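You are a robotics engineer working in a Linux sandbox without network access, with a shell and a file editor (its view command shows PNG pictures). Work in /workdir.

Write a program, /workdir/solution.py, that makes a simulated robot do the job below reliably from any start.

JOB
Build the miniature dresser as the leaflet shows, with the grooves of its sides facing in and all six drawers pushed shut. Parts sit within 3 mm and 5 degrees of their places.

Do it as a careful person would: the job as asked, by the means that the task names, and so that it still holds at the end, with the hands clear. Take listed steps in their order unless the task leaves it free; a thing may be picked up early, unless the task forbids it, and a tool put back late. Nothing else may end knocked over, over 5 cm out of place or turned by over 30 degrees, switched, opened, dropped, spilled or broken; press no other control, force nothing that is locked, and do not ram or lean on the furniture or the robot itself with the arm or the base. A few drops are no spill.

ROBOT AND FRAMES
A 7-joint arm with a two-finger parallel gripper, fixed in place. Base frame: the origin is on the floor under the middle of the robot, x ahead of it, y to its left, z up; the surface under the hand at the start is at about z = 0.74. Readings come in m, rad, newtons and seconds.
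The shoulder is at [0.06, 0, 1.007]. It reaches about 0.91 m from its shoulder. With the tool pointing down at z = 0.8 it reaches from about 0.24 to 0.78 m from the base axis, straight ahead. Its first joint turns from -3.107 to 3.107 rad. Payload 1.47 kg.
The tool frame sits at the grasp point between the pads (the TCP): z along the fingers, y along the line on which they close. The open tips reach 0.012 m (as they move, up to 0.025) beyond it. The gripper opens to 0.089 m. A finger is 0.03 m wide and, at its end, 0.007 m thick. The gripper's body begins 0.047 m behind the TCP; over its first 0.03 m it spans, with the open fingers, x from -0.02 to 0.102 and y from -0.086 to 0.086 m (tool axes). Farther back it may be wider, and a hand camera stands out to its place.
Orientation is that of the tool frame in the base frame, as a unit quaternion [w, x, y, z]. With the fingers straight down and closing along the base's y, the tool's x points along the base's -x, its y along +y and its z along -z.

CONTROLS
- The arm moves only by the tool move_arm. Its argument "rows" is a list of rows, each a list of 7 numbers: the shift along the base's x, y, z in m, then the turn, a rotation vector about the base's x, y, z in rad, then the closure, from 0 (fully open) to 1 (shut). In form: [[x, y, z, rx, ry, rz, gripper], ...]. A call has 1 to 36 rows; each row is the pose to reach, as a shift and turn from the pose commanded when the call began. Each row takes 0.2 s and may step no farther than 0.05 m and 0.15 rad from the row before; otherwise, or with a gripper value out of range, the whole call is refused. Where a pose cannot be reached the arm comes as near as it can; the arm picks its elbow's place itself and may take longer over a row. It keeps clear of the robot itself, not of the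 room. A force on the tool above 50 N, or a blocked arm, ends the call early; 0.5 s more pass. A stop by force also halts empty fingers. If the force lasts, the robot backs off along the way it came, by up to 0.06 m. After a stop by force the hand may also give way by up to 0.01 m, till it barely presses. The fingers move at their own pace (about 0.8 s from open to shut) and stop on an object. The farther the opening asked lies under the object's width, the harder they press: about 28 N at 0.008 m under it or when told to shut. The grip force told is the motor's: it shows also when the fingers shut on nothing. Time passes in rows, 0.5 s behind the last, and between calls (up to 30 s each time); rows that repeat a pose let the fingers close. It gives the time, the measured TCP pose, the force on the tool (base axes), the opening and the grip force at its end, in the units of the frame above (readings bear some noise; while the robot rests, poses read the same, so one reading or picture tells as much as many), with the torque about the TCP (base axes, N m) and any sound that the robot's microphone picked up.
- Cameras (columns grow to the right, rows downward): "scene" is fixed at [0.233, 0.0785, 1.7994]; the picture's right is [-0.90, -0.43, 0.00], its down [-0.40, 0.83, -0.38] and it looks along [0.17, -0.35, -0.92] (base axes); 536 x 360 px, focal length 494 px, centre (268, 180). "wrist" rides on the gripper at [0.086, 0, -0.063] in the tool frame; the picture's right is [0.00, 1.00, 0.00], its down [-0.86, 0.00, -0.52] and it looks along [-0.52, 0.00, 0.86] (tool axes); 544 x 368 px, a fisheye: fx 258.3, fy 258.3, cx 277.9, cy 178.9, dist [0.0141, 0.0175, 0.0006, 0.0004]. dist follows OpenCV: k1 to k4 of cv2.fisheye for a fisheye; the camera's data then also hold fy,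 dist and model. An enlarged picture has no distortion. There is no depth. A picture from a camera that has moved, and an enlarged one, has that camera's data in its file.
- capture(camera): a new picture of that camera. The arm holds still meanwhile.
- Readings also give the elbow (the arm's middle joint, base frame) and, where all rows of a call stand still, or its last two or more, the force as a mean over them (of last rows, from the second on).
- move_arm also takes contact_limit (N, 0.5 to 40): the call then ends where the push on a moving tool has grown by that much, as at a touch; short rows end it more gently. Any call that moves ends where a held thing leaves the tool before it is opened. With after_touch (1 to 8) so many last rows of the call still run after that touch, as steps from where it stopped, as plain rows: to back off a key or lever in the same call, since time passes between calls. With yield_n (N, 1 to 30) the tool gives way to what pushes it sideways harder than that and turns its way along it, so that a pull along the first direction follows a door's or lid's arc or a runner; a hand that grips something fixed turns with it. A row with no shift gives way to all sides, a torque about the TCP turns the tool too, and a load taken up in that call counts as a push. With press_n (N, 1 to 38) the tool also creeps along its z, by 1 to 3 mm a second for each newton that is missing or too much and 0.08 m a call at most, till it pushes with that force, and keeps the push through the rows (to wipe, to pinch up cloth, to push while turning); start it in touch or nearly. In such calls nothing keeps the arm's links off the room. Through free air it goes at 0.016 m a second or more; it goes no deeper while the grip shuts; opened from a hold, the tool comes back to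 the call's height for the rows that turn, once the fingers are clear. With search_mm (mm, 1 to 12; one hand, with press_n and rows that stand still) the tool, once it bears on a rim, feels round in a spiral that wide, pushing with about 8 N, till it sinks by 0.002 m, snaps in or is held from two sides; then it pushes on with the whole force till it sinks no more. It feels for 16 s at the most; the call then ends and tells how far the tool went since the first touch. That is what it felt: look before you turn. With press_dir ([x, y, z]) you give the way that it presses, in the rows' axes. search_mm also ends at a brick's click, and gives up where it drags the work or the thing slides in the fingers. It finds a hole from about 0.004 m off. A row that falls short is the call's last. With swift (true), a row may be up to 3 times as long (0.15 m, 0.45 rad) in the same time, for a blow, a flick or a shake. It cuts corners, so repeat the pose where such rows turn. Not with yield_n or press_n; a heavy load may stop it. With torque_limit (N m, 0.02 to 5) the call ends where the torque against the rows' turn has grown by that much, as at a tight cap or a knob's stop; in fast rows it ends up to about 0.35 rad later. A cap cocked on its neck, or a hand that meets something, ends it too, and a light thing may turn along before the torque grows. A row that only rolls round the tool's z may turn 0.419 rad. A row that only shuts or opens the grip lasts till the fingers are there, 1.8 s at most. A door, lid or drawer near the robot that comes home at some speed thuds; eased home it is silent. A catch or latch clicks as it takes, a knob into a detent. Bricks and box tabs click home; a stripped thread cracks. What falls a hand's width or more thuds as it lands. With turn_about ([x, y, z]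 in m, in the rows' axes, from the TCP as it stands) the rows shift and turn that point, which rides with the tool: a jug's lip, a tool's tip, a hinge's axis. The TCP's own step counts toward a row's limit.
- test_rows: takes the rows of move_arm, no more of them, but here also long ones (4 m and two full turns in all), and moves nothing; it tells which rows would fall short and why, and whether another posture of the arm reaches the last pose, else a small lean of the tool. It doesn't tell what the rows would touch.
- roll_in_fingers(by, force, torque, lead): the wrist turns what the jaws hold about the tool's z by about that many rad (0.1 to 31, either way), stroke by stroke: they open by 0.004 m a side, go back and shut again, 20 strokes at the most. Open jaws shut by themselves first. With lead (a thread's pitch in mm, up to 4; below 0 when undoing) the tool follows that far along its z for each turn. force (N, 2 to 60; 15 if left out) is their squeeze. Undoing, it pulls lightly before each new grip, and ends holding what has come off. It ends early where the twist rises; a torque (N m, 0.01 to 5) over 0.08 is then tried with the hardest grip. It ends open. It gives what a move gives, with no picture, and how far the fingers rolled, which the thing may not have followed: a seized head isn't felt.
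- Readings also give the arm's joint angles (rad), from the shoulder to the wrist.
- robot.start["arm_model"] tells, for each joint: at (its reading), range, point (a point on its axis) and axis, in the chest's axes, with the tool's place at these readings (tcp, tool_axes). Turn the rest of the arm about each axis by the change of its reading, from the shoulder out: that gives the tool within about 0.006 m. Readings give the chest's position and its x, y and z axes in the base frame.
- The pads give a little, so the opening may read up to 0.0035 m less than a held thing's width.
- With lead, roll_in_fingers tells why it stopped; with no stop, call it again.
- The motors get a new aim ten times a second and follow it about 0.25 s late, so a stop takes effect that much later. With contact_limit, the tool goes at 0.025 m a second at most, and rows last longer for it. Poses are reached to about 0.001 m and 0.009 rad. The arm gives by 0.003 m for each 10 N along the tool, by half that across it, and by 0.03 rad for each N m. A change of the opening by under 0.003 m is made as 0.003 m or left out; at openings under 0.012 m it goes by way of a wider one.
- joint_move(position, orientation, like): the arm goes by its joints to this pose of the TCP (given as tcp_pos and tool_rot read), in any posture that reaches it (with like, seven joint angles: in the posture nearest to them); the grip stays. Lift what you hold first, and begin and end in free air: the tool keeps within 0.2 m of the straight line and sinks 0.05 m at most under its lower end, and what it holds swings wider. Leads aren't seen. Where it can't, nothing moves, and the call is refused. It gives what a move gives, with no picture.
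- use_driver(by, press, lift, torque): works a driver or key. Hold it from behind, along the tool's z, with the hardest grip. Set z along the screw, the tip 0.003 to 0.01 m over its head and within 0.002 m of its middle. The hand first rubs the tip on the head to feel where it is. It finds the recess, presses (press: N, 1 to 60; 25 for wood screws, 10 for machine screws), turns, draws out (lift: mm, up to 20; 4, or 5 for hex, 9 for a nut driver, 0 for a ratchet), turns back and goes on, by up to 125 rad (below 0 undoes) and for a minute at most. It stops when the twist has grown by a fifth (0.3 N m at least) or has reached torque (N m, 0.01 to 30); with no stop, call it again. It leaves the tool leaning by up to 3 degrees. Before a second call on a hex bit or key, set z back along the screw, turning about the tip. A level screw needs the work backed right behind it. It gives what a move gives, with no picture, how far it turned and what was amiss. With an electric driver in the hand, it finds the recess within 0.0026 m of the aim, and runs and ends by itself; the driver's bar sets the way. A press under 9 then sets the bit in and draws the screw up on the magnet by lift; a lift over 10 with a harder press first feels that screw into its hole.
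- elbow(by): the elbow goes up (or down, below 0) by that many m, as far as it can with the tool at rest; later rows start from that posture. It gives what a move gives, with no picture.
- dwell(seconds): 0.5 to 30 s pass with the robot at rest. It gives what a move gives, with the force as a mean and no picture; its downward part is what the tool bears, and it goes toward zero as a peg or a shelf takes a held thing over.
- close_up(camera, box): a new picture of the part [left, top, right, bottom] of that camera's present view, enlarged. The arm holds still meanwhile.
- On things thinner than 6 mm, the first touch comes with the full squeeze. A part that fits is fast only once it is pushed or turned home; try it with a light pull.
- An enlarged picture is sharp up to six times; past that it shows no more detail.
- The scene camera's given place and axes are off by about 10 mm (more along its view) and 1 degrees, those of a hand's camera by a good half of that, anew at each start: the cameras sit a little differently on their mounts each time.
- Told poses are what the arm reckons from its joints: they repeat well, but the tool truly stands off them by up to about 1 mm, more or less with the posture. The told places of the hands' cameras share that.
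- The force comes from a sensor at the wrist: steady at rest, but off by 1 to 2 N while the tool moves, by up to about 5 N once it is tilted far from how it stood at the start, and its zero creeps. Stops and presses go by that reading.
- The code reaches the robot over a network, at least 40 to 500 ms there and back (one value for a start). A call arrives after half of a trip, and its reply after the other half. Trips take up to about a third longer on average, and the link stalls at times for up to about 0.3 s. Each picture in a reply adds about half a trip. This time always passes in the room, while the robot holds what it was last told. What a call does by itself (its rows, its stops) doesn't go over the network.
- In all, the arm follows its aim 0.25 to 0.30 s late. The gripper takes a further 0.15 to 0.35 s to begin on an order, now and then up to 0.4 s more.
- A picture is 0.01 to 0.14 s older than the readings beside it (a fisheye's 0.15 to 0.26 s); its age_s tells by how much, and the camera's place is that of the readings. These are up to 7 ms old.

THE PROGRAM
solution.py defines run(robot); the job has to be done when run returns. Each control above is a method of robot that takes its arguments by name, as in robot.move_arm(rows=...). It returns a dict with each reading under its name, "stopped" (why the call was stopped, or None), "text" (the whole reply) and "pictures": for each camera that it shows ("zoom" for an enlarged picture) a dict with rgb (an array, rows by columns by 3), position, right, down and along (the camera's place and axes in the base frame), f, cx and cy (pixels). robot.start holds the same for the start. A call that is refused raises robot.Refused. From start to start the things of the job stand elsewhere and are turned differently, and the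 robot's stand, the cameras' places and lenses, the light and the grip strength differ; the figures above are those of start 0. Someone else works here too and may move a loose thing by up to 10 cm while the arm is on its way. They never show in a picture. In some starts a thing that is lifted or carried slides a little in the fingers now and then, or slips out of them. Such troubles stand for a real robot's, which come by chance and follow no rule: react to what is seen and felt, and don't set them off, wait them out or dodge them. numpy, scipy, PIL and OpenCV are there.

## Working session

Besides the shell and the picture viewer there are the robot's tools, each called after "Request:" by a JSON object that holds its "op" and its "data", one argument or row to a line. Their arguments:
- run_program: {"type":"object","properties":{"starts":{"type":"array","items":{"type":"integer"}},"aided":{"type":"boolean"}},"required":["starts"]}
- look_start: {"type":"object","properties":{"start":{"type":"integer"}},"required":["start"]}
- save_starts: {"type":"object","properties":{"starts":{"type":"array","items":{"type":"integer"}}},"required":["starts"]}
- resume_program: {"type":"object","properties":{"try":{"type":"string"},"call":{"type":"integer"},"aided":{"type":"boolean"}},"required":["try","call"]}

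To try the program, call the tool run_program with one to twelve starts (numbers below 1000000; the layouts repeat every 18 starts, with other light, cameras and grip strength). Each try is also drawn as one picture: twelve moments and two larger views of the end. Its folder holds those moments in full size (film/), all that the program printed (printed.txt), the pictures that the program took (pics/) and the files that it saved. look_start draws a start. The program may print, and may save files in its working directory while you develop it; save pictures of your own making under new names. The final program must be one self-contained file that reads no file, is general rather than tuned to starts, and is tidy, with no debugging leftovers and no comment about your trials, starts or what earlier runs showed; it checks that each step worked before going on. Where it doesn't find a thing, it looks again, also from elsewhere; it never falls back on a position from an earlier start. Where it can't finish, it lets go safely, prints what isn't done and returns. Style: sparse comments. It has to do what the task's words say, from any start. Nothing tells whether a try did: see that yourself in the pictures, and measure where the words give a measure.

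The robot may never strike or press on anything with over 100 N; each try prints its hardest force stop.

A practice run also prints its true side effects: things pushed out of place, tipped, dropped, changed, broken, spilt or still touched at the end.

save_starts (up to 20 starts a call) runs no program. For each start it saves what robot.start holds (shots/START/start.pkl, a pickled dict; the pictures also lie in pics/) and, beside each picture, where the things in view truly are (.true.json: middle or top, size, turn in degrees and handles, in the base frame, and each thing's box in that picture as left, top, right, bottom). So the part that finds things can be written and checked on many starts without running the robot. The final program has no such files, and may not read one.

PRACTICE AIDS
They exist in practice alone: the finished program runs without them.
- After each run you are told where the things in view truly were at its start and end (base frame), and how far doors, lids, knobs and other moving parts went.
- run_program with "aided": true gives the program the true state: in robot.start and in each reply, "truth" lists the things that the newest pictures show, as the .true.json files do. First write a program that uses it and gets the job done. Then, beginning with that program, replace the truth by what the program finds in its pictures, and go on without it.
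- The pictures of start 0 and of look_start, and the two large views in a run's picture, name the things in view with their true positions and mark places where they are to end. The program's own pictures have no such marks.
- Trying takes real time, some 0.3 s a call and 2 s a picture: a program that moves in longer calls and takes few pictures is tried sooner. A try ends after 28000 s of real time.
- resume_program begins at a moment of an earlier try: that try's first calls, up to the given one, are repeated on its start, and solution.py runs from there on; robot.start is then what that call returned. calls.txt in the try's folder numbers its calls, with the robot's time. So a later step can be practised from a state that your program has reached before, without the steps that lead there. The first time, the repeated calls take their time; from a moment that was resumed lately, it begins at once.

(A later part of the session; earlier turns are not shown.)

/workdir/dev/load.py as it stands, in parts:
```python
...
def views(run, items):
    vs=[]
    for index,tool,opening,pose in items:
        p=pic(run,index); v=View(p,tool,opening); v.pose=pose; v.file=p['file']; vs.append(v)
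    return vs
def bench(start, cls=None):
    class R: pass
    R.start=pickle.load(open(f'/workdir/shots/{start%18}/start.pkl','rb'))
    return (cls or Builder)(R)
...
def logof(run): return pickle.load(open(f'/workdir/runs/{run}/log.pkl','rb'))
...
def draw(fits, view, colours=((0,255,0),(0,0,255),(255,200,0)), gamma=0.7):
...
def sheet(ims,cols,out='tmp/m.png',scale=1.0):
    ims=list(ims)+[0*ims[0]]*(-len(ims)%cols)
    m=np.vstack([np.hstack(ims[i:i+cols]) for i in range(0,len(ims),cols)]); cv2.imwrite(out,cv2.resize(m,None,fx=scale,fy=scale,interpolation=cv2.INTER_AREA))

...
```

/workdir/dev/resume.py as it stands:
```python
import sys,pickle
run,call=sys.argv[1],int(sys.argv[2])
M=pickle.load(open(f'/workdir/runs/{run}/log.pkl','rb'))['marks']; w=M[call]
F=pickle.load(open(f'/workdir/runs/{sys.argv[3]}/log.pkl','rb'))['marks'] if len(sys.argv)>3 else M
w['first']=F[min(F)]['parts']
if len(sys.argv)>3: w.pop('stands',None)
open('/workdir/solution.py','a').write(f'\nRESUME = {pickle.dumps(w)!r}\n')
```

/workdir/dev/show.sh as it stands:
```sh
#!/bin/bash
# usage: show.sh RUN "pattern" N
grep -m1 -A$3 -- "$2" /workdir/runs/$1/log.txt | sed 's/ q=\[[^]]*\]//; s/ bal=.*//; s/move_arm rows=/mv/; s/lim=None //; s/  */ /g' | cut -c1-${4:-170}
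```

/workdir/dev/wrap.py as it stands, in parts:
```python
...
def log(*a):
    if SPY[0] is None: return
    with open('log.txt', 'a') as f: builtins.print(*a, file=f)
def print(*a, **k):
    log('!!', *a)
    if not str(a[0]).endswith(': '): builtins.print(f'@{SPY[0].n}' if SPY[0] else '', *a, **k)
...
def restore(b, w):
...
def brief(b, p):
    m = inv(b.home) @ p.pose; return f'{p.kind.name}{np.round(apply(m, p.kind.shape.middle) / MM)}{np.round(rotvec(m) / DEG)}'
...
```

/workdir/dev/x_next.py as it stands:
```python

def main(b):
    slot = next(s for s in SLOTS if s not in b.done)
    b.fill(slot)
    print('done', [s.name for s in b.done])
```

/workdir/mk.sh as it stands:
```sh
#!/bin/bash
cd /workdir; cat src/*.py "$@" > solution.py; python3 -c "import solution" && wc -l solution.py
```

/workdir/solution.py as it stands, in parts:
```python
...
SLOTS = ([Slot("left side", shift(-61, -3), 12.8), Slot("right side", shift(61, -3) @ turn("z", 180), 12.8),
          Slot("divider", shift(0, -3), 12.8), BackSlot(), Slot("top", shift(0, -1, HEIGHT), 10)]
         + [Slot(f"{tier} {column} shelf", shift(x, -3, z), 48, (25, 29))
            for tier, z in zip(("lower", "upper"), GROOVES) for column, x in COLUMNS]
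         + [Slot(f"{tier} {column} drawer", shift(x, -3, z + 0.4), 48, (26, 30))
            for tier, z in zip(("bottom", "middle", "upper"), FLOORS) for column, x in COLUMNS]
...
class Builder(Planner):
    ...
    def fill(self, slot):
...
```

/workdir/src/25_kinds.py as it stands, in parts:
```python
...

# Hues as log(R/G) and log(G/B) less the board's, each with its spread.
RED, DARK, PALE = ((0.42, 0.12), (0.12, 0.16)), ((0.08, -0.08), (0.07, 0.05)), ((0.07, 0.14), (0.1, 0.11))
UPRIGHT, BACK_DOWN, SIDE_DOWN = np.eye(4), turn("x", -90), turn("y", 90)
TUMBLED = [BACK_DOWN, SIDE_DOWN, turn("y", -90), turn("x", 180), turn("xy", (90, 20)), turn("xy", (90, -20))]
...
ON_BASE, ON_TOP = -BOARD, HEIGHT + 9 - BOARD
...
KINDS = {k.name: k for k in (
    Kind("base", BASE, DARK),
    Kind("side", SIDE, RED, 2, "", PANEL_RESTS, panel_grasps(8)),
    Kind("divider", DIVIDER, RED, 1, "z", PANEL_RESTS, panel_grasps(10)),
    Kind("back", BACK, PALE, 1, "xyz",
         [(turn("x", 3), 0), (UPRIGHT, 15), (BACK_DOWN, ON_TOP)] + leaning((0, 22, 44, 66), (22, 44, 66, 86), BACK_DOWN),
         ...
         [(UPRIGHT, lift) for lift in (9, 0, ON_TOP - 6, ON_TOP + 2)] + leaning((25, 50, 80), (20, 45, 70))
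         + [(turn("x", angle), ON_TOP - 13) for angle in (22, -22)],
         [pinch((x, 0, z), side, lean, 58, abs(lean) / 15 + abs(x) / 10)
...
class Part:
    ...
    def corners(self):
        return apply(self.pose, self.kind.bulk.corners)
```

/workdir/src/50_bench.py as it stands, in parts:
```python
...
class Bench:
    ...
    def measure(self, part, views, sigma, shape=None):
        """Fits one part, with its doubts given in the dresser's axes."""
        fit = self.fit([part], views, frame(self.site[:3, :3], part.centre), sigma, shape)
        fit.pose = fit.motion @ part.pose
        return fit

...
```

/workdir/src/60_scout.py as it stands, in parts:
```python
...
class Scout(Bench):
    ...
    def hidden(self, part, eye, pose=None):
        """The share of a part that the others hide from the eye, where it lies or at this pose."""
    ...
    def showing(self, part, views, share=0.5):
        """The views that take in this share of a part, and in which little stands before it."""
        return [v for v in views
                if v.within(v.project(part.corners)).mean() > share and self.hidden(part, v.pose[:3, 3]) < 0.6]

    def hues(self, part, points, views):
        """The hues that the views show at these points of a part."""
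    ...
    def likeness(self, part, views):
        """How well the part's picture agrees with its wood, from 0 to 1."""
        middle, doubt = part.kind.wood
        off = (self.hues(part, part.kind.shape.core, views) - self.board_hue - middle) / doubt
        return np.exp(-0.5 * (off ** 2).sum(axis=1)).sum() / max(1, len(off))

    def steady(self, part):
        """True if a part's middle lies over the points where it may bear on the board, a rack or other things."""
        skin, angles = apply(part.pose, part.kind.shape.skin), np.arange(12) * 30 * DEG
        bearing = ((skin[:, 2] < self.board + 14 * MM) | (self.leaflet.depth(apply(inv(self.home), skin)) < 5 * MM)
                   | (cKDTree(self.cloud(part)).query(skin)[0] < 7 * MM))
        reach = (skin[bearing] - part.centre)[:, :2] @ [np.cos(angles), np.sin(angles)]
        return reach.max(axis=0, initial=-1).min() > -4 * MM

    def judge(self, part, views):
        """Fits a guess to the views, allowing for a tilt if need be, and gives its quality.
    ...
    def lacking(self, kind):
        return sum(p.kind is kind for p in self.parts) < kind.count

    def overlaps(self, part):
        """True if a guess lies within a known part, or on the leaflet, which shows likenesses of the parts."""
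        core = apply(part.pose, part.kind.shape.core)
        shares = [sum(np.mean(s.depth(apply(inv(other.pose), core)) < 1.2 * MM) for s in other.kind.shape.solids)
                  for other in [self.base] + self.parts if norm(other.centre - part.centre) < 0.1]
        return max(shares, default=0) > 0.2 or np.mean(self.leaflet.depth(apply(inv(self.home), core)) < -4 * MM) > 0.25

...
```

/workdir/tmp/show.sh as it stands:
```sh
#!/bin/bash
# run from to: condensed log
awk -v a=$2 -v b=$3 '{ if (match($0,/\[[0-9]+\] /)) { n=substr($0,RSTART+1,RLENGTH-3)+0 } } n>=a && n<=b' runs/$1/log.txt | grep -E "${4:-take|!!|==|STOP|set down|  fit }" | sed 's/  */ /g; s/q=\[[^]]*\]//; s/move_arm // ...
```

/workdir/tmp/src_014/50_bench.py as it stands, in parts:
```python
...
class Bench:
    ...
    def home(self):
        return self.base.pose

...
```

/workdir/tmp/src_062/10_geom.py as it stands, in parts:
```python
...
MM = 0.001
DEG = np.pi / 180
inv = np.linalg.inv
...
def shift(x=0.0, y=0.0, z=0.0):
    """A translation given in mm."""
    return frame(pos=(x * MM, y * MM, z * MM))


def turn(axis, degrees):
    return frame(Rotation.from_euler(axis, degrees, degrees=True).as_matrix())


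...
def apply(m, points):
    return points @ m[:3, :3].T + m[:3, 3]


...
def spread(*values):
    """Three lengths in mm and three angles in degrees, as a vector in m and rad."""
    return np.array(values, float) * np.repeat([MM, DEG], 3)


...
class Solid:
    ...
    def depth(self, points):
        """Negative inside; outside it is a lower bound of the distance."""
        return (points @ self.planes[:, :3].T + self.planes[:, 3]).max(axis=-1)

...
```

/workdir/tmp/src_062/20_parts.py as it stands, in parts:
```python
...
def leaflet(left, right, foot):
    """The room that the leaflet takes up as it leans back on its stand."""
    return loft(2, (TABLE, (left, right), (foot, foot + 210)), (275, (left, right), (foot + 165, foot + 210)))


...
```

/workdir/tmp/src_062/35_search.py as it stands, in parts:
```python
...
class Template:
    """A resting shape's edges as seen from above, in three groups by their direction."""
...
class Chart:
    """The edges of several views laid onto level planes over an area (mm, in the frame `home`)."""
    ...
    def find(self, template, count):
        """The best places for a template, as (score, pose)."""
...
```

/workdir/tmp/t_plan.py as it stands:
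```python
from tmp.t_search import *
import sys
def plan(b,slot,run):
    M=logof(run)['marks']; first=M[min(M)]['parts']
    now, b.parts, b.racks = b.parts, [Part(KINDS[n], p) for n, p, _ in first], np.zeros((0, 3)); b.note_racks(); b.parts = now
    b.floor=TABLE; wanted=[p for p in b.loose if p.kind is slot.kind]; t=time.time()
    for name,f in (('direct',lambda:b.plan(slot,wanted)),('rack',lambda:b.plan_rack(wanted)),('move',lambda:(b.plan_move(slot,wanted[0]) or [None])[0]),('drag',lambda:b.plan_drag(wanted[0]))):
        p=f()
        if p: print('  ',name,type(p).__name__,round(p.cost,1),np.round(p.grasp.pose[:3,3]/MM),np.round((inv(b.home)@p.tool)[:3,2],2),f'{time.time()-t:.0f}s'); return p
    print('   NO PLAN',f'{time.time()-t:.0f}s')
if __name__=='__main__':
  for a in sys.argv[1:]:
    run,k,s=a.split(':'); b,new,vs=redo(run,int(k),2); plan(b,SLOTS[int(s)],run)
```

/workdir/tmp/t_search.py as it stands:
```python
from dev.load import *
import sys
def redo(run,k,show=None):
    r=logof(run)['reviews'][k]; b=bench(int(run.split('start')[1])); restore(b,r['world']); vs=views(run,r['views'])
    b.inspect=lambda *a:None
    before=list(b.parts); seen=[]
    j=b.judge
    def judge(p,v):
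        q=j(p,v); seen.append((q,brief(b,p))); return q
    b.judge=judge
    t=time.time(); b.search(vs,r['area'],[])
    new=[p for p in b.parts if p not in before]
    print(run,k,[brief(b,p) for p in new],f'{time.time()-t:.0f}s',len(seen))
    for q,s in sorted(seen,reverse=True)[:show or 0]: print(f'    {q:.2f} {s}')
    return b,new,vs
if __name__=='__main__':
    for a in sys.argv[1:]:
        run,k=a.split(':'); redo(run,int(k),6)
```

View /workdir/tmp/m.png

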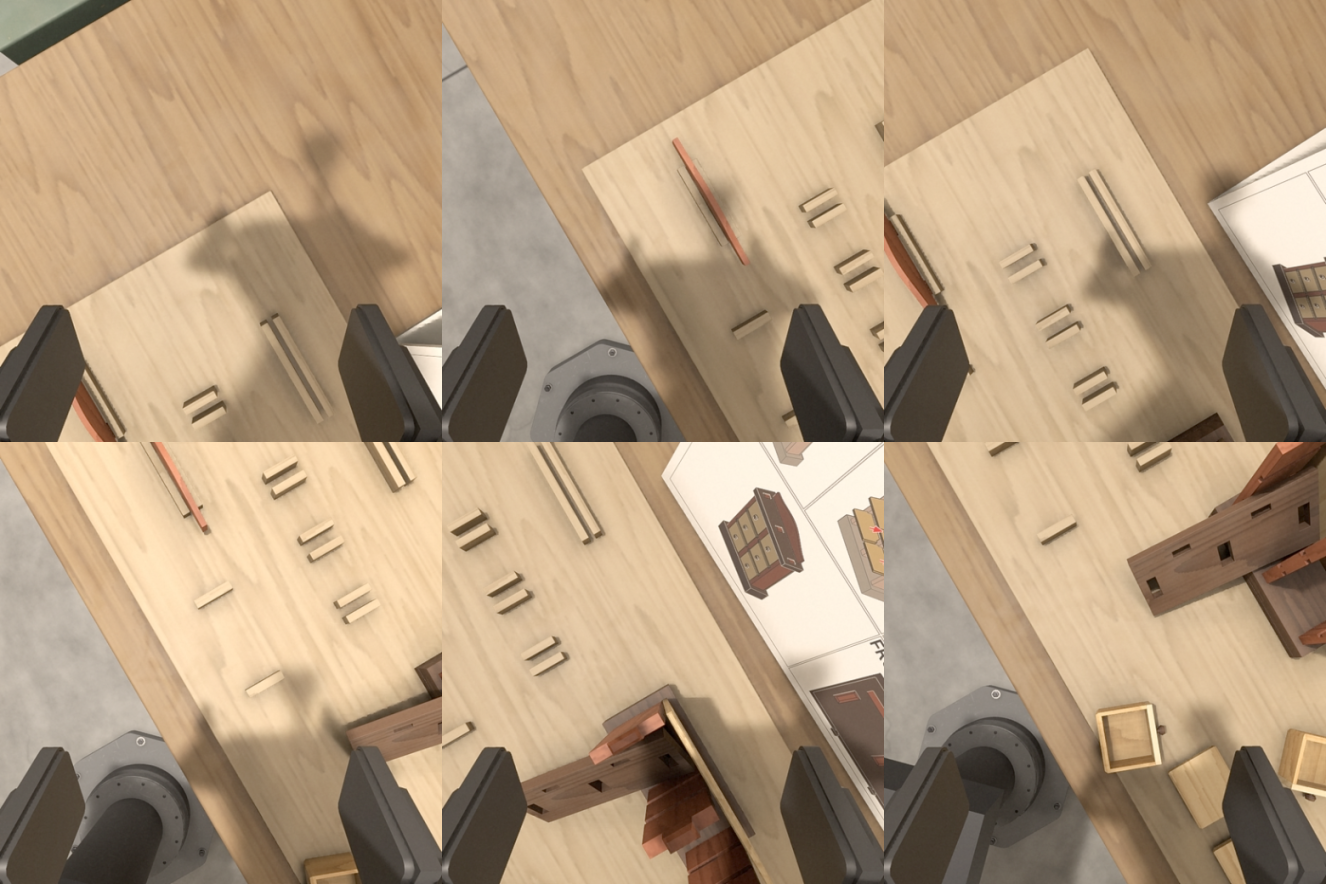

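```bash
cd /workdir && python3 - <<'E'
from tmp.sub import sub
sub('src/25_kinds.py','''         + [(turn("x", angle), ON_TOP - 13) for angle in (22, -22)],''','''         + [(turn("x", angle), lift) for angle, lift in ((22, ON_TOP - 13), (-22, ON_TOP - 13), (38, ON_BASE))],''')
E
./mk.sh dev/wrap.py; sed -i 's/^    b.inspect=lambda \*a:None/    b.inspect=lambda *a:None/' tmp/t_search.py; python3 -m tmp.t_plan 061_start127:8:4 061_start127:9:4 061_start127:10:4 061_start126:5:1  061_start126:6:1
```

```text
2391 solution.py
 061_start127 8 ['shelf[ 135. -158.   -9.][0. 1. 0.]'] 16s 69
     0.64 shelf[ 135. -158.   -9.][0. 1. 0.]
     0.63 shelf[ 135. -157.   -9.][-0.  0.  0.]Traceback (most recent call last):
  File "<frozen runpy>", line 203, in _run_module_as_main
  File "<frozen runpy>", line 88, in _run_code
  File "/workdir/tmp/t_plan.py", line 13, in <module>
    run,k,s=a.split(':'); b,new,vs=redo(run,int(k),2); plan(b,SLOTS[int(s)],run)
                                                       ~~~~^^^^^^^^^^^^^^^^^^^^^
  File "/workdir/tmp/t_plan.py", line 8, in plan
    p=f()
  File "/workdir/tmp/t_plan.py", line 7, in <lambda>
    for name,f in (('direct',lambda:b.plan(slot,wanted)),('rack',lambda:b.plan_rack(wanted)),('move',lambda:(b.plan_move(slot,wanted[0]) or [None])[0]),('drag',lambda:b.plan_drag(wanted[0]))):
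                                                                                                                              ~~~~~~^^^
IndexError: list index out of range
```

```bash
cd /workdir && sed -i 's/    b.floor=TABLE; wanted=\(.*\); t=time.time()/    b.floor=TABLE; wanted=\1; t=time.time()\n    if not wanted: return print("   NOT FOUND")/' tmp/t_plan.py; python3 -m tmp.t_plan 061_start127:9:4 061_start127:10:4 061_start127:11:4 061_start126:5:1  061_start126:6:1; python3 -m tmp.v3 061_start127 11
```

```text
 061_start127 9 [] 12s 17
     0.35 top[-2.  0. 22.][37.  0.  1.]
     0.33 top[28.  3. 49.][-0. 70.  0.]
    NOT FOUND
 061_start127 10 ['shelf[ 135. -158.   -8.][  0.   0. 180.]'] 19s 28
     0.60 shelf[ 135. -158.   -8.][  0.   0. 180.]
     0.59 shelf[ 135. -158.   -9.][-0.  0. -0.]
    NOT FOUND
 061_start127 11 [] 13s 52
     0.33 top[ 61. 135.  14.][   4.  -75. -163.]
     0.28 top[ 67. 130.  -0.][-12.  96. 143.]
    NOT FOUND
 061_start126 5 ['side[-100.   55.   -4.][-79. -49. -42.]'] 6s 16
     0.61 side[-100.   55.   -4.][-79. -49. -42.]
     0.57 side[-100.   55.   -4.][-56.  91.  95.]
    move Pick 4.5 [ 8. -5. 69.] [ 0. -0. -1.] 1s
 061_start126 6 ['shelf[ 376. -156.   -8.][ 0. -0.  0.]', 'side[-100.   55.   -4.][-79. -49. -42.]', 'shelf[ 296. -157.   -9.][ 0. -1.  0.]'] 20s 90
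     0.65 shelf[ 376. -157.   -8.][ 0. -0. -0.]
     0.65 shelf[ 376. -156.   -8.][ 0. -0.  0.]
    move Pick 4.4 [ 8. -5. 69.] [ 0. -0. -1.] 1s
 25
```

View /workdir/tmp/m.png

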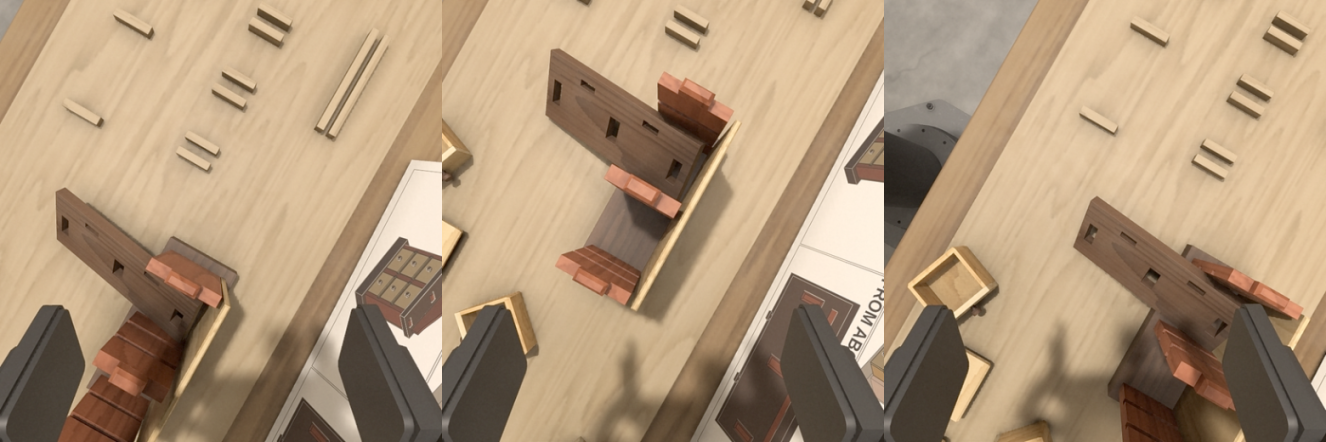

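```bash
cd /workdir && cat > tmp/t_any.py <<'E'
from dev.load import *
import sys
def any_rests(kind, step=18):
    rests=[]
    for a in np.arange(step/2,90,step):
        for b in np.arange(step/2,90,step/np.cos(a*DEG)):
            for s in (1,-1):
                rests.append((turn('y',a)@turn('x',s*b),0))
    return rests
def redo(run,k):
    r=logof(run)['reviews'][k]; b=bench(int(run.split('start')[1])); restore(b,r['world']); vs=views(run,r['views'])
    chart=Chart(vs,b.home,r['area'],2.5); t=time.time(); out=[]
    for kind in KINDS.values():
        if b.lacking(kind) and kind.name==sys.argv[1]:
            rs=any_rests(kind); print(len(rs))
            for rest in rs:
                for sc,pose in chart.find(Template(kind.bulk,*rest),4):
                    p=Part(kind,pose)
                    if not b.overlaps(p) and b.likeness(p,vs)>0.18: out.append((sc,p))
    print(len(out),f'{time.time()-t:.0f}s')
    out=[(b.judge(p,vs),sc,p) for sc,p in out]
    print(f'{time.time()-t:.0f}s')
    for q,sc,p in sorted(out,key=lambda o:-o[0])[:5]: print(f'  {q:.2f} {sc:.2f}',brief(b,p),b.steady(p),b.overlaps(p))
for a in sys.argv[2:]:
    run,k=a.split(':'); redo(run,int(k))
E
python3 -m tmp.t_any top 061_start127:8 061_start127:11 061_start127:9
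```

```text
 36
 32 12s
 17s
   0.27 0.16 top[-1.  7. 22.][ 8. 23.  2.] True False
   0.24 0.13 top[ 60. 129.  -1.][-16.  79. 146.] True True
   0.24 0.16 top[ 6.  0. 38.][ 5. 45.  4.] True False
   0.24 0.12 top[-9. 11. 14.][  13.   70. -162.] True False
   0.23 0.13 top[-4. 11. 15.][45.  9. -2.] True False
 36
 28 12s
 17s
   0.35 0.19 top[ 9.  7. 15.][  12.   69. -162.] True True
   0.33 0.13 top[ 53. 136.  29.][-36.  45. 154.] True True
   0.30 0.20 top[12.  7. 15.][45.  9. -3.] True False
   0.29 0.13 top[10.  6. 35.][  38.   67. -152.] True False
   0.28 0.18 top[ 6.  1. 37.][ 5. 45.  1.] True False
 36
 32 27s
 33s
   0.55 0.25 top[-8. 28. 20.][-90.   7.   8.] True False
   0.43 0.24 top[-6. 28. 38.][-13. 121. 121.] True False
   0.37 0.25 top[14. 30. 55.][-70.  68.  69.] True False
   0.36 0.27 top[27. 28. 36.][-88.  23.  23.] True False
   0.36 0.26 top[-270.   30.   57.][-77.  48.  51.] True False
```

```bash
cd /workdir && sed -i 's/\*rest),4)/*rest),20)/' tmp/t_any.py && python3 -m tmp.t_any top 061_start127:11 && cat > tmp/t_one.py <<'E'
from dev.load import *
r=logof('061_start127')['reviews'][11]; b=bench(127); restore(b,r['world']); vs=views('061_start127',r['views'])
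res=[]
for yaw in (60,75,90):
  for roll in (-70,-55,55,70):
    for pitch in (-15,0,15):
      for x in (-40,-55):
        p=Part(KINDS['top'],b.home@shift(x,-45,22)@turn('z',yaw)@turn('y',pitch)@turn('x',roll)@shift(z=-4.5))
        f=b.measure(p,vs,(8,8,8,8,8,8)); res.append((f.support,f.pose,f))
res.sort(key=lambda r:-r[0])
p=Part(KINDS['top'],res[0][1]); print(res[0][0],brief(b,p),(inv(b.home)@p.pose)[2,:3],(p.corners[:,2].min()-b.board)/MM,b.likeness(p,vs),b.overlaps(p),[round(b.hidden(p,v.pose[:3,3]),2) for v in vs],b.judge(p,vs),b.steady(p))
sheet([draw([res[0][2]],v) for v in vs],3,scale=0.8)
E
python3 -m tmp.t_one
```

```text
 36
 144 15s
 41s
   0.47 0.15 top[ 25. 129.  54.][-64.  64.  75.] True False
   0.44 0.14 top[ 67. 139.  23.][70.  1.  2.] True False
   0.39 0.17 top[ 64. 130.  20.][-77.   3.   9.] True False
   0.35 0.19 top[ 9.  7. 15.][  12.   69. -162.] True True
   0.34 0.14 top[ 27. 124.  50.][-52.  50.  82.] False False
 0.7105920533522198 top[-36. -55.  18.][45. 22. 84.] [0.22 0.67 0.71] -0.6404283300438518 0.08770835951558457 False [np.float64(0.1), np.float64(0.03), np.float64(0.01)] 0.41040144299234516 True
```

View /workdir/tmp/m.png

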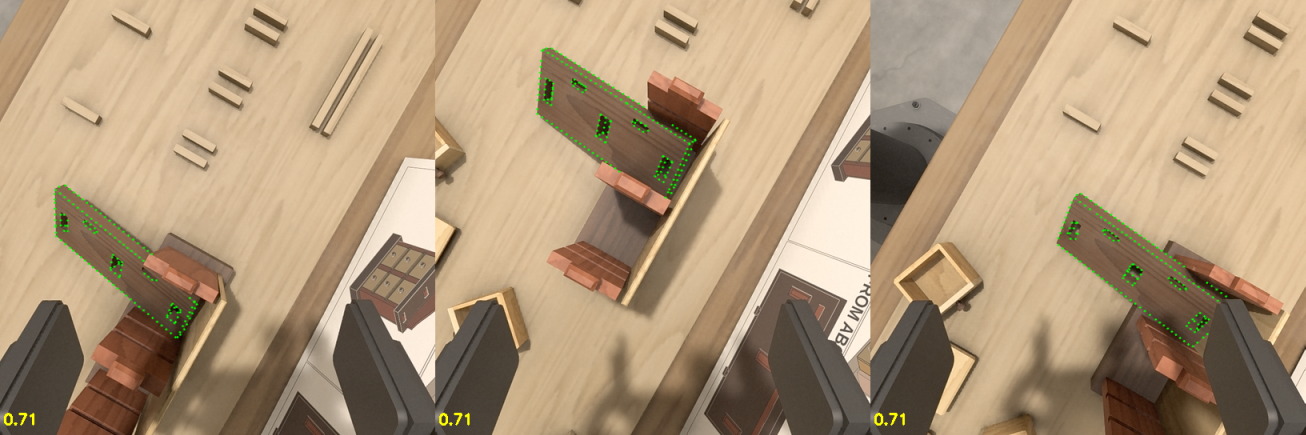

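```bash
cd /workdir && cat >> tmp/t_one.py <<'E'
h=b.hues(p,p.kind.shape.core,vs)-b.board_hue; print('tilted top',np.median(h,axis=0),h.std(axis=0))
import glob
for run in sorted(glob.glob('runs/06[01]_*')):
    run=run[5:]
    try: R=logof(run)['reviews']
    except Exception: continue
    for k,r in enumerate(R):
        b=bench(int(run.split('start')[1])); restore(b,r['after'])
        new=[p for p in b.loose if p.kind.name=='top' and not any(n=='top' for n,_,_ in r['world']['parts'])]
        if not new: continue
        vs=views(run,r['views']); p=new[0]; vs=b.showing(p,vs)
        if not vs: continue
        h=b.hues(p,p.kind.shape.core,vs)-b.board_hue
        print(run,k,'up',np.round(np.abs(p.pose[2,:3]),1),np.median(h,axis=0),h.std(axis=0),round(b.likeness(p,vs),2),np.round(apply(inv(b.home),p.centre)/MM))
E
sed -i 's/^for yaw in (60,75,90)/for yaw in (75,90)/' tmp/t_one.py; python3 -m tmp.t_one
```

```text
 0.7105920533522198 top[-36. -55.  18.][45. 22. 84.] [0.22 0.67 0.71] -0.6404283300438518 0.08770835951558457 False [np.float64(0.1), np.float64(0.03), np.float64(0.01)] 0.41040144299234516 True
 tilted top [0.16 0.03] [0.03 0.04]
 060_start118 0 up [0. 0. 1.] [ 0.08 -0.09] [0.04 0.04] 0.78 [-176. -155.   -7.]
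 060_start119 0 up [0. 0. 1.] [ 0.08 -0.09] [0.03 0.03] 0.88 [-175. -157.   -6.]
 060_start119 2 up [0. 0. 1.] [ 0.08 -0.1 ] [0.03 0.03] 0.85 [-49. -96. -15.]
 060_start119 3 up [0. 0. 1.] [ 0.11 -0.07] [0.03 0.04] 0.78 [-57. -98. -15.]
 060_start119 5 up [0. 0. 1.] [ 0.05 -0.12] [0.09 0.03] 0.56 [ 83. 145.  11.]
 060_start120 0 up [0. 0. 1.] [ 0.08 -0.09] [0.04 0.04] 0.77 [-175. -156.   -6.]
 060_start120 1 up [0. 0. 1.] [ 0.06 -0.11] [0.02 0.03] 0.75 [-175. -155.   -7.]
 060_start120 2 up [0. 0. 1.] [ 0.06 -0.11] [0.02 0.03] 0.78 [-138. -108.  -16.]
 060_start121 0 up [0. 0. 1.] [ 0.07 -0.09] [0.05 0.05] 0.75 [-175. -155.   -7.]
 060_start121 6 up [0. 0. 1.] [ 0.08 -0.09] [0.03 0.04] 0.77 [ -45. -111.  -15.]
 060_start122 0 up [0. 0. 1.] [ 0.09 -0.08] [0.04 0.04] 0.82 [-174. -158.   -6.]
 060_start122 1 up [0.  0.1 1. ] [ 0.05 -0.12] [0.06 0.02] 0.63 [125. 150.   4.]
 060_start123 0 up [0. 0. 1.] [ 0.06 -0.09] [0.03 0.03] 0.85 [-175. -156.   -7.]
 060_start124 0 up [0. 0. 1.] [ 0.07 -0.1 ] [0.05 0.05] 0.75 [-175. -156.   -7.]
 060_start124 1 up [0. 0. 1.] [ 0.07 -0.1 ] [0.03 0.03] 0.75 [ -39. -121.  -15.]
 060_start124 10 up [0. 0. 1.] [ 0.09 -0.08] [0.03 0.03] 0.79 [  3.  63. -16.]
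 060_start125 0 up [0. 0. 1.] [ 0.08 -0.09] [0.04 0.04] 0.79 [-175. -157.   -7.]
 061_start119 0 up [0. 0. 1.] [ 0.08 -0.09] [0.03 0.03] 0.88 [-175. -157.   -7.]
 061_start120 0 up [0. 0. 1.] [ 0.08 -0.08] [0.04 0.05] 0.78 [-175. -156.   -7.]
 061_start120 4 up [0. 0. 1.] [ 0.06 -0.11] [0.02 0.03] 0.72 [-174. -156.   -7.]
 061_start120 10 up [0.  0.2 1. ] [ 0.1  -0.07] [0.04 0.05] 0.67 [-108.  -87.   -9.]
 061_start120 11 up [0. 0. 1.] [ 0.08 -0.09] [0.04 0.05] 0.76 [11. -6. 94.]
 061_start120 12 up [0. 0. 1.] [ 0.1  -0.07] [0.05 0.05] 0.72 [10. -6. 94.]
 061_start121 0 up [0. 0. 1.] [ 0.07 -0.09] [0.05 0.05] 0.74 [-175. -155.   -7.]
 061_start121 6 up [0. 0. 1.] [ 0.07 -0.1 ] [0.03 0.04] 0.77 [-24. -69. -15.]
 061_start121 7 up [0. 0. 1.] [ 0.09 -0.08] [0.05 0.04] 0.84 [-1.  0. 94.]
 061_start121 8 up [0. 0. 1.] [ 0.09 -0.08] [0.06 0.04] 0.85 [-1.  0. 94.]
 061_start122 0 up [0. 0. 1.] [ 0.09 -0.08] [0.03 0.04] 0.82 [-174. -158.   -6.]
 061_start122 4 up [0. 0. 1.] [ 0.07 -0.09] [0.04 0.04] 0.79 [ 1. -1. 94.]
 061_start122 5 up [0. 0. 1.] [ 0.08 -0.09] [0.04 0.04] 0.81 [ 1. -1. 94.]
 061_start122 6 up [0. 0. 1.] [ 0.1  -0.07] [0.02 0.02] 0.87 [ 2. -1. 94.]
 061_start126 0 up [0. 0. 1.] [ 0.08 -0.08] [0.04 0.05] 0.79 [-175. -157.   -7.]
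 061_start127 0 up [0. 0. 1.] [ 0.07 -0.09] [0.04 0.04] 0.89 [-175. -156.   -7.]
 061_start127 5 up [0. 0. 1.] [ 0.09 -0.08] [0.03 0.04] 0.88 [ -33. -139.  -15.]
 061_start127 6 up [0. 0. 1.] [ 0.09 -0.07] [0.02 0.04] 0.85 [ -32. -140.  -15.]
 061_start127 7 up [0. 0. 1.] [ 0.09 -0.08] [0.02 0.03] 0.88 [ -32. -140.  -15.]
 061_start127 17 up [0.  0.8 0.5] [ 0.06 -0.1 ] [0.1  0.04] 0.62 [ 65. 154.  19.]
 061_start128 0 up [0. 0. 1.] [ 0.08 -0.09] [0.06 0.06] 0.76 [-174. -157.   -7.]
 061_start128 6 up [0. 0. 1.] [ 0.08 -0.09] [0.02 0.02] 0.86 [-61. -64. -15.]
 061_start128 8 up [0.1 0.  1. ] [ 0.11 -0.06] [0.03 0.04] 0.7 [-68. -68. -10.]
 061_start128 9 up [0. 0. 1.] [ 0.07 -0.1 ] [0.06 0.04] 0.74 [-1. -0. 94.]
 061_start129 0 up [0. 0. 1.] [ 0.08 -0.09] [0.03 0.04] 0.83 [-174. -158.   -7.]
 061_start129 4 up [0. 0. 1.] [ 0.08 -0.09] [0.02 0.03] 0.86 [-173. -157.   -6.]
 061_start129 5 up [0. 0. 1.] [ 0.09 -0.09] [0.02 0.03] 0.91 [ -14. -114.  -15.]
 061_start129 6 up [0. 0. 1.] [ 0.07 -0.1 ] [0.03 0.04] 0.82 [ -44. -128.  -14.]
 061_start129 8 up [0. 0. 1.] [ 0.08 -0.09] [0.02 0.02] 0.89 [ -44. -129.  -15.]
```

```bash
cd /workdir && python3 - <<'E'
from tmp.sub import sub
sub('src/25_kinds.py','''# Hues as log(R/G) and log(G/B) less the board's, each with its spread.
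RED, DARK, PALE = ((0.42, 0.12), (0.12, 0.16)), ((0.08, -0.08), (0.07, 0.05)), ((0.07, 0.14), (0.1, 0.11))
''','''# A wood's spread of hue, then its hues, as log(R/G) and log(G/B) less the board's. Dark wood is greyer where it shines.
RED, PALE = ((0.12, 0.16), (0.42, 0.12)), ((0.1, 0.11), (0.07, 0.14))
DARK = (0.07, 0.05), (0.08, -0.08), (0.17, 0.02)
''')
sub('src/60_scout.py','''        middle, doubt = part.kind.wood
        off = (self.hues(part, part.kind.shape.core, views) - self.board_hue - middle) / doubt
        return np.exp(-0.5 * (off ** 2).sum(axis=1)).sum() / max(1, len(off))
''','''        doubt, *hues = part.kind.wood
        off = (self.hues(part, part.kind.shape.core, views)[:, None] - self.board_hue - hues) / doubt
        return np.exp(-0.5 * (off ** 2).sum(axis=2).min(axis=1)).sum() / max(1, len(off))
''')
sub('src/60_scout.py','''np.mean(self.leaflet.depth(apply(inv(self.home), core)) < -4 * MM) > 0.25''','''np.mean(self.leaflet.depth(apply(inv(self.home), core)) < 0) > 0.3''')
E
./mk.sh dev/wrap.py; python3 -m tmp.t_plan 061_start127:8:4 061_start127:9:4 061_start127:11:4 061_start127:14:4 061_start127:17:4  061_start127:18:4 060_start119:5:4 060_start122:1:4
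```

```text
2392 solution.py
 061_start127 8 ['shelf[ 135. -158.   -9.][0. 1. 0.]', 'top[-36. -55.  18.][ 106. -107.  -56.]'] 30s 123
     0.72 top[-36. -55.  18.][ 106. -107.  -56.]
     0.71 top[-36. -55.  18.][44. 22. 84.]
    move Pick 0.9 [27. 19. -6.] [-0. -0. -1.] 2s
 061_start127 9 ['top[-36. -55.  18.][45. 22. 84.]'] 24s 69
     0.73 top[-36. -55.  18.][45. 22. 84.]
     0.73 top[-36. -55.  18.][45. 22. 84.]
    move Pick 0.9 [-27.  19.  15.] [-0. -0. -1.] 2s
 061_start127 11 [] 34s 120
     0.34 top[-35. -46.  21.][44. 22. 84.]
     0.33 top[ 61. 135.  14.][   4.  -75. -163.]
    NOT FOUND
 061_start127 14 ['shelf[ 135. -156.   -9.][-1. -0. -0.]', 'top[-36. -55.  18.][44. 22. 84.]'] 32s 117
     0.70 top[-36. -55.  18.][44. 22. 84.]
     0.70 top[-36. -55.  18.][44. 22. 84.]
    direct Pick 4.2 [-2.  0. 21.] [-0.63  0.4  -0.66] 1s
 061_start127 17 ['shelf[ 135. -158.   -7.][-2.  4. -1.]', 'top[-36. -55.  18.][45. 22. 84.]'] 34s 129
     0.71 top[-36. -54.  18.][44. 22. 84.]
     0.71 top[-36. -55.  18.][45. 22. 84.]
    move Pick 0.7 [ 5. 19. 15.] [-0. -0. -1.] 1s
 061_start127 18 ['shelf[ 135. -158.   -9.][ -1.   0. 180.]'] 1s 8
     0.59 shelf[ 135. -158.   -9.][ -1.   0. 180.]
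     0.58 shelf[ 135. -158.   -9.][-0.  0. -0.]
    NO PLAN 0s
 060_start119 5 ['top[-1.  1. 99.][-10.  -0.   0.]'] 22s 73
     0.71 top[-1.  1. 99.][-10.  -0.   0.]
     0.66 top[-1.  1. 99.][-12.  -0.   0.]
    direct Pick 2.3 [ 0.  0. 22.] [ 0.   -0.18 -0.98] 0s
 060_start122 1 ['top[ 1. -1. 95.][   0. -180.    0.]'] 20s 85
     0.81 top[ 1. -1. 95.][   0. -180.    0.]
     0.81 top[ 1. -1. 95.][   0. -180.    0.]
    direct Pick 1.9 [ 0.  0. 22.] [-0. -0. -1.] 1s
```

```bash
cd /workdir && bash tmp/show.sh 061_start120 255 495 'take|!!|==|STOP|lim=6|fit .* back' 175 | grep -v "^ take drawer\|STOP stopped in row 13" | sed -n '1,48p'; python3 -m tmp.v3 061_start120 5
```

```text
== divider mark 258 t=487
 take divider[ 0. -170. 4.][ 81. -47. -47.] cost 3.51 room 9 g [ -0. -22. 86.] [ 0. 0.77 -0.64] [ 1.69 0.13 0.01 2.36 -0.73 1.1 -0.68]
 [265] rows=12 lim=6.0 t=498.7 p=[171.8 363. 794.4] F=[-1.5 -0.8 -2.3] w=27.9  
 [274] rows=5 lim=6.0 t=515.8 p=[314.5 453.3 867.7] F=[-0.2 -3.1 -1.6] w=9.9  
 [277] rows=1 lim=6.0 t=518.4 p=[312.7 453.5 867.8] F=[-0.3 -3.3 -1.5] w=9.9  
 [278] rows=15 lim=5.0 t=521.5 p=[313.3 453.8 858.6] F=[-0.4 -3.3 -0.4] w=9.9  STOP stopped in row 12: the force on the tool changed by as much as was asked
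== divider mark 282 t=527
== back mark 284 t=528
 take back[-270. 34. 31.][ -0. -4. 180.] cost 0.53 room 9 g [-31. 0. 93.] [ 0. 0. -1.] [ 1.4 0.76 -0. 1.15 -0.03 1.2 2.19]
 fit 93 @291 back: d=[-0.01 0.89 -0. ][-3.95 -0. 0.07] sup=0.60 bal=0.47 ev=58 n=269
 fit 94 @291 back: d=[0.12 0. 0.09][-0. -0.04 0. ] sup=0.59 bal=0.49 ev=56 n=269
 [292] rows=11 lim=6.0 t=544.8 p=[183. 660.3 839.8] F=[-0.1 -0.8 0. ] w=22.0  
 fit 95 @296 back held: d=[0. 0.43 0. ][-0.2 0. 0.09] sup=0.61 bal=0.43 ev=36 n=180
 fit 96 @296 back held: d=[0.03 0. 0.27][-0. -0.12 0. ] sup=0.61 bal=0.48 ev=36 n=178
 fit 97 @296 back held: d=[0. 0.43 0. ][-0.2 0. 0.09] sup=0.61 bal=0.43 ev=36 n=180
 fit 98 @296 back held: d=[0.03 0. 0.23][-0. -0.18 0. ] sup=0.61 bal=0.48 ev=37 n=181
 [297] rows=25 lim=None t=555.1 p=[ 275.1 583.6 1000.5] F=[ 0.1 -0.5 -0.3] w=0.0  STOP stopped in row 20: the held thing left the tool
!! back: the arm was stopped on its way (stopped in row 20: the held thing left the tool
== back mark 313 t=605
 take back[-108. 44. -7.][-88. -64. 51.] cost 4.51 room 13 g [68. 0. 34.] [-0.71 0. 0.71] [ 1.26 0.45 -0.03 2.63 -0.09 -0.87 -1.19]
 fit 107 @319 back: d=[-0.15 0.04 0.21][-0.07 0.22 -0.03] sup=0.77 bal=0.46 ev=82 n=264
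 [320] rows=36 lim=6.0 t=629.4 p=[238.7 551.4 822.7] F=[ 0. -3.4 0. ] w=29.7  
 [321] rows=36 lim=6.0 t=637.3 p=[297.1 597.7 883.7] F=[ 0.1 -2.1 0.9] w=29.7  
 [322] rows=2 lim=6.0 t=638.4 p=[301.7 600.6 885.5] F=[ 0.2 -2.3 0.8] w=29.7  
!! back: the fingers didn't get hold of the back
== back mark 342 t=699
 take back[-107. 60. -6.][-91. -53. 63.] cost 3.73 room 13 g [ 65. 0. 105.] [-0.71 0. -0.71] [ 1.76 1.19 -0.13 0.84 -0.76 1.63 0.85]
 fit 114 @348 back: d=[-0.04 -0.33 0.41][ 0.1 -0.32 -0.19] sup=0.85 bal=0.63 ev=91 n=307
 [349] rows=36 lim=6.0 t=725.6 p=[230.2 607.2 822.1] F=[-2.8 -0.6 -3.1] w=29.9  
 [350] rows=36 lim=6.0 t=733.5 p=[265.6 562.9 875.1] F=[-1.1 -1.5 -2.2] w=29.9  
 [351] rows=6 lim=6.0 t=735.4 p=[271.2 553.2 878.7] F=[-1.5 -1.6 -2. ] w=29.9  
!! back: the fingers didn't get hold of the back
== back mark 388 t=824
 take back[-82. 81. 1.][52. 80. 52.] cost 3.08 room 13 g [ 17. 0. 105.] [-0.71 0. -0.71] [ 1.67 0.88 -0.14 1.37 -0.92 1.21 0.61]
 fit 123 @392 back: d=[ 1.93 -1.29 -1.64][-1.54 -1.37 -0.14] sup=0.78 bal=0.53 ev=75 n=249
 [393] rows=36 lim=6.0 t=849.5 p=[307. 618.6 824.7] F=[-2.4 -1.3 -3.1] w=30.4  
 [394] rows=36 lim=6.0 t=858.2 p=[364.1 587.7 864. ] F=[-0.6 -1.6 -1.1] w=30.4  
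!! back: the fingers didn't get hold of the back
== back mark 423 t=939
 take back[-48. 82. -11.][-82. 60. -80.] cost 2.59 room 13 g [ 26. 0. 107.] [-0.42 0. -0.91] [ 1.61 1.12 -0.12 0.93 -0.73 1.55 0.54]
 fit 132 @428 back: d=[ 1.75 -0.93 0.21][ 1.7 -0.89 -0.44] sup=0.80 bal=0.53 ev=78 n=272
 [429] rows=36 lim=6.0 t=960.0 p=[317.6 584.5 817.5] F=[-2.6 -0.8 -3.3] w=30.4  
 [430] rows=35 lim=6.0 t=967.8 p=[369.9 548.5 860.4] F=[-1.1 -0.8 -1. ] w=30.4  
!! back: the fingers didn't get hold of the back
== back mark 450 t=1029
 take back[-26. 79. -10.][-80. 61. -80.] cost 2.57 room 13 g [ 26. 0. 107.] [-0.42 0. -0.91] [ 1.62 1.11 -0.13 1.02 -0.8 1.55 0.59]
 fit 140 @455 back: d=[-0.28 0.45 0. ][ 0.35 -0.27 -0.14] sup=0.85 bal=0.61 ev=85 n=274
 [456] rows=36 lim=6.0 t=1051.0 p=[330.4 569.3 819.1] F=[-2.7 -0.5 -3.4] w=29.9  
 38
```

View /workdir/tmp/m.png

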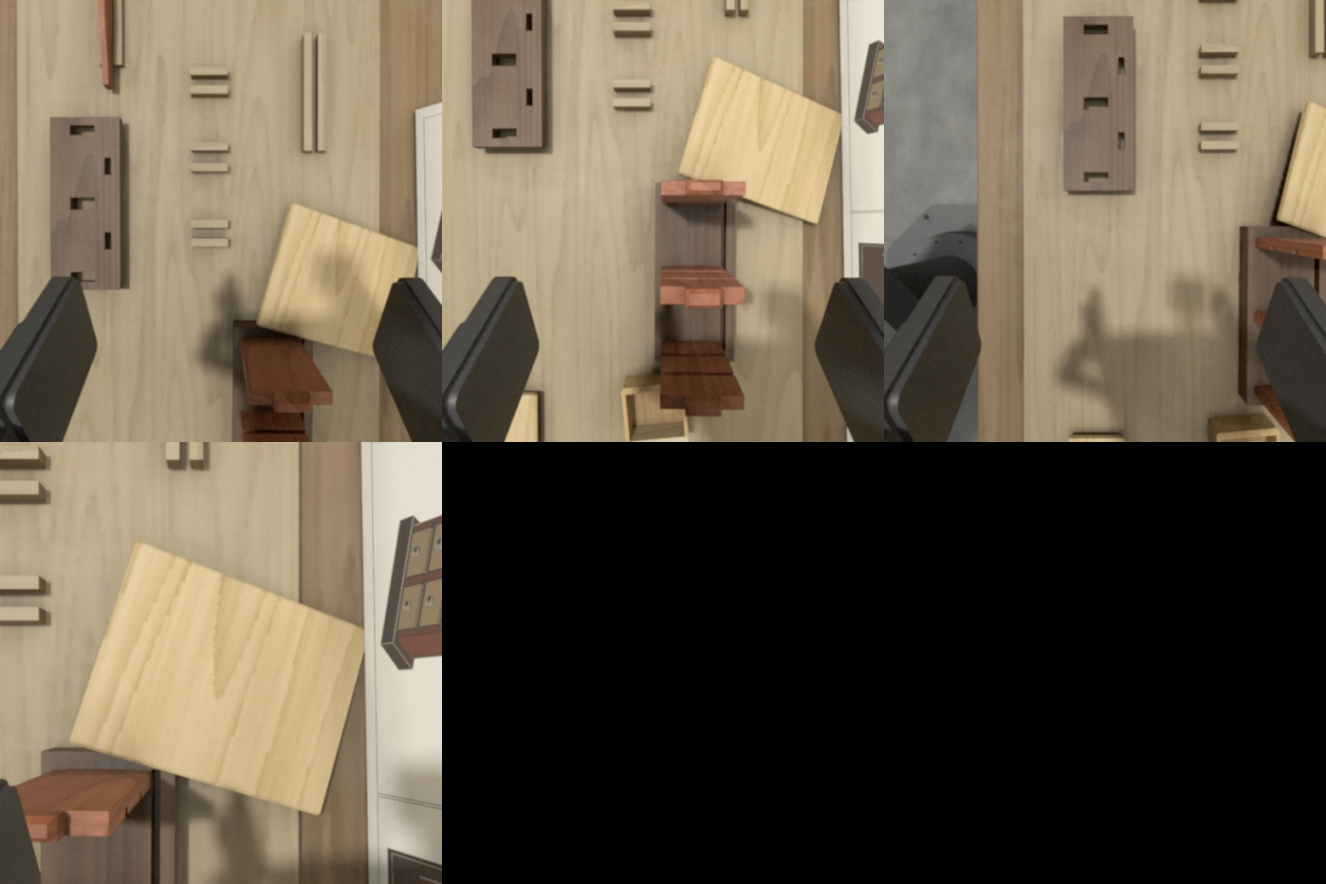

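```bash
cd /workdir && ./mk.sh dev/wrap.py dev/x_next.py && cat >> solution.py <<'E'

def main(b):
    b.fill(SLOTS[8]); print('done', [s.name for s in b.done])
E
python3 dev/resume.py 061_start129 885; grep -c "held thing left" runs/061_start129/log.txt; grep "held thing left" runs/061_start129/log.txt | cut -c1-60;  grep "held thing left" runs/061_start128/log.txt | cut -c1-60
```

```text
2397 solution.py
6
  [490] move_arm rows=6 lim=None t=889.2 p=[138.  484.2 794.
!! top: the arm didn't get there (stopped in row 6: the held
  [795] move_arm rows=26 lim=None t=1488.7 p=[263.6 354.5 92
!! lower left shelf: the arm was stopped on its way (stopped
  [1014] move_arm rows=1 lim=None t=1911.7 p=[192.8 412.5 77
  [1174] move_arm rows=10 lim=5.0 t=2273.2 p=[227.1 467.4 85
  [322] move_arm rows=26 lim=None t=619.0 p=[501.3 -34.6 960
!! divider: the arm was stopped on its way (stopped in row 6
  [528] move_arm rows=26 lim=None t=1000.4 p=[406.4 310.7 91
!! top: the arm was stopped on its way (stopped in row 5: th
```

Request:
{"op": "resume_program", "data": {
  "try": "061_start129",
  "call": 885,
  "aided": true
}}

```text
start 129: the program ran to its end; ended at 2000 s after 172 calls; force stops 0; side effects: none; picture: runs/064_start129/film.png
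truly, at the start (base frame, m): dresser side middle [0.117, 0.612, 0.805], turned -45.0 degrees; dresser divider middle [0.071, 0.658, 0.805], turned -45.0 degrees; dresser side middle [0.025, 0.704, 0.805], turned 135.0 degrees; dresser back middle [0.094, 0.758, 0.8], turned -45.0 degrees; dresser top middle [0.026, 0.556, 0.762], turned -45.0 degrees; gallery rail middle [-0.074, 0.682, 0.763], turned -45.0 degrees; drawer shelf middle [0.244, 0.336, 0.76], turned -45.0 degrees; drawer shelf middle [0.301, 0.279, 0.76], turned -45.0 degrees; drawer shelf middle [0.357, 0.223, 0.76], turned -45.0 degrees; drawer shelf middle [0.414, 0.166, 0.76], turned -45.0 degrees; miniature drawer middle [0.378, 0.476, 0.762], turned 28.0 degrees; miniature drawer middle [0.142, 0.395, 0.762], turned -156.0 degrees; miniature drawer middle [0.459, 0.387, 0.762], turned 20.0 degrees; miniature drawer middle [0.216, 0.256, 0.76], turned 33.0 degrees; miniature drawer middle [0.397, 0.326, 0.762], turned -45.0 degrees; miniature drawer middle [0.546, 0.238, 0.762], turned -20.0 degrees
truly, at the end (base frame, m): dresser side middle [0.213, 0.583, 0.813], turned -46.0 degrees; dresser divider middle [0.256, 0.539, 0.813], turned -46.0 degrees; dresser side middle [0.298, 0.495, 0.813], turned 134.0 degrees; dresser back middle [0.275, 0.558, 0.807], turned -46.0 degrees; dresser top middle [0.257, 0.541, 0.863], turned -46.0 degrees; gallery rail middle [0.271, 0.554, 0.874], turned -46.0 degrees; drawer shelf middle [0.277, 0.517, 0.83], turned -46.0 degrees; drawer shelf middle [0.234, 0.561, 0.798], turned 134.0 degrees; drawer shelf middle [0.445, 0.304, 0.765], turned -38.0 degrees; drawer shelf middle [0.174, 0.506, 0.751], turned 137.0 degrees; miniature drawer middle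 [0.378, 0.476, 0.762], turned 28.0 degrees; miniature drawer middle [0.093, 0.369, 0.759], turned -174.0 degrees; miniature drawer middle [0.459, 0.387, 0.762], turned 20.0 degrees; miniature drawer middle [0.216, 0.256, 0.76], turned 33.0 degrees; miniature drawer middle [0.396, 0.326, 0.762], turned -45.0 degrees; miniature drawer middle [0.546, 0.238, 0.762], turned -20.0 degrees
@13 upper right shelf: the fingers didn't get hold of the shelf
@47 upper right shelf: the fingers didn't get hold of the shelf
@171 done ['lower left shelf', 'right side', 'back', 'top', 'divider', 'upper right shelf', 'rail', 'left side']
@171 drift [-0.1  -2.71] -0.8
@172 Not done: lower right shelf, upper left shelf, bottom left drawer, bottom right drawer, middle left drawer, middle right drawer, upper left drawer, upper right drawer.
@172 t 1999.9
```

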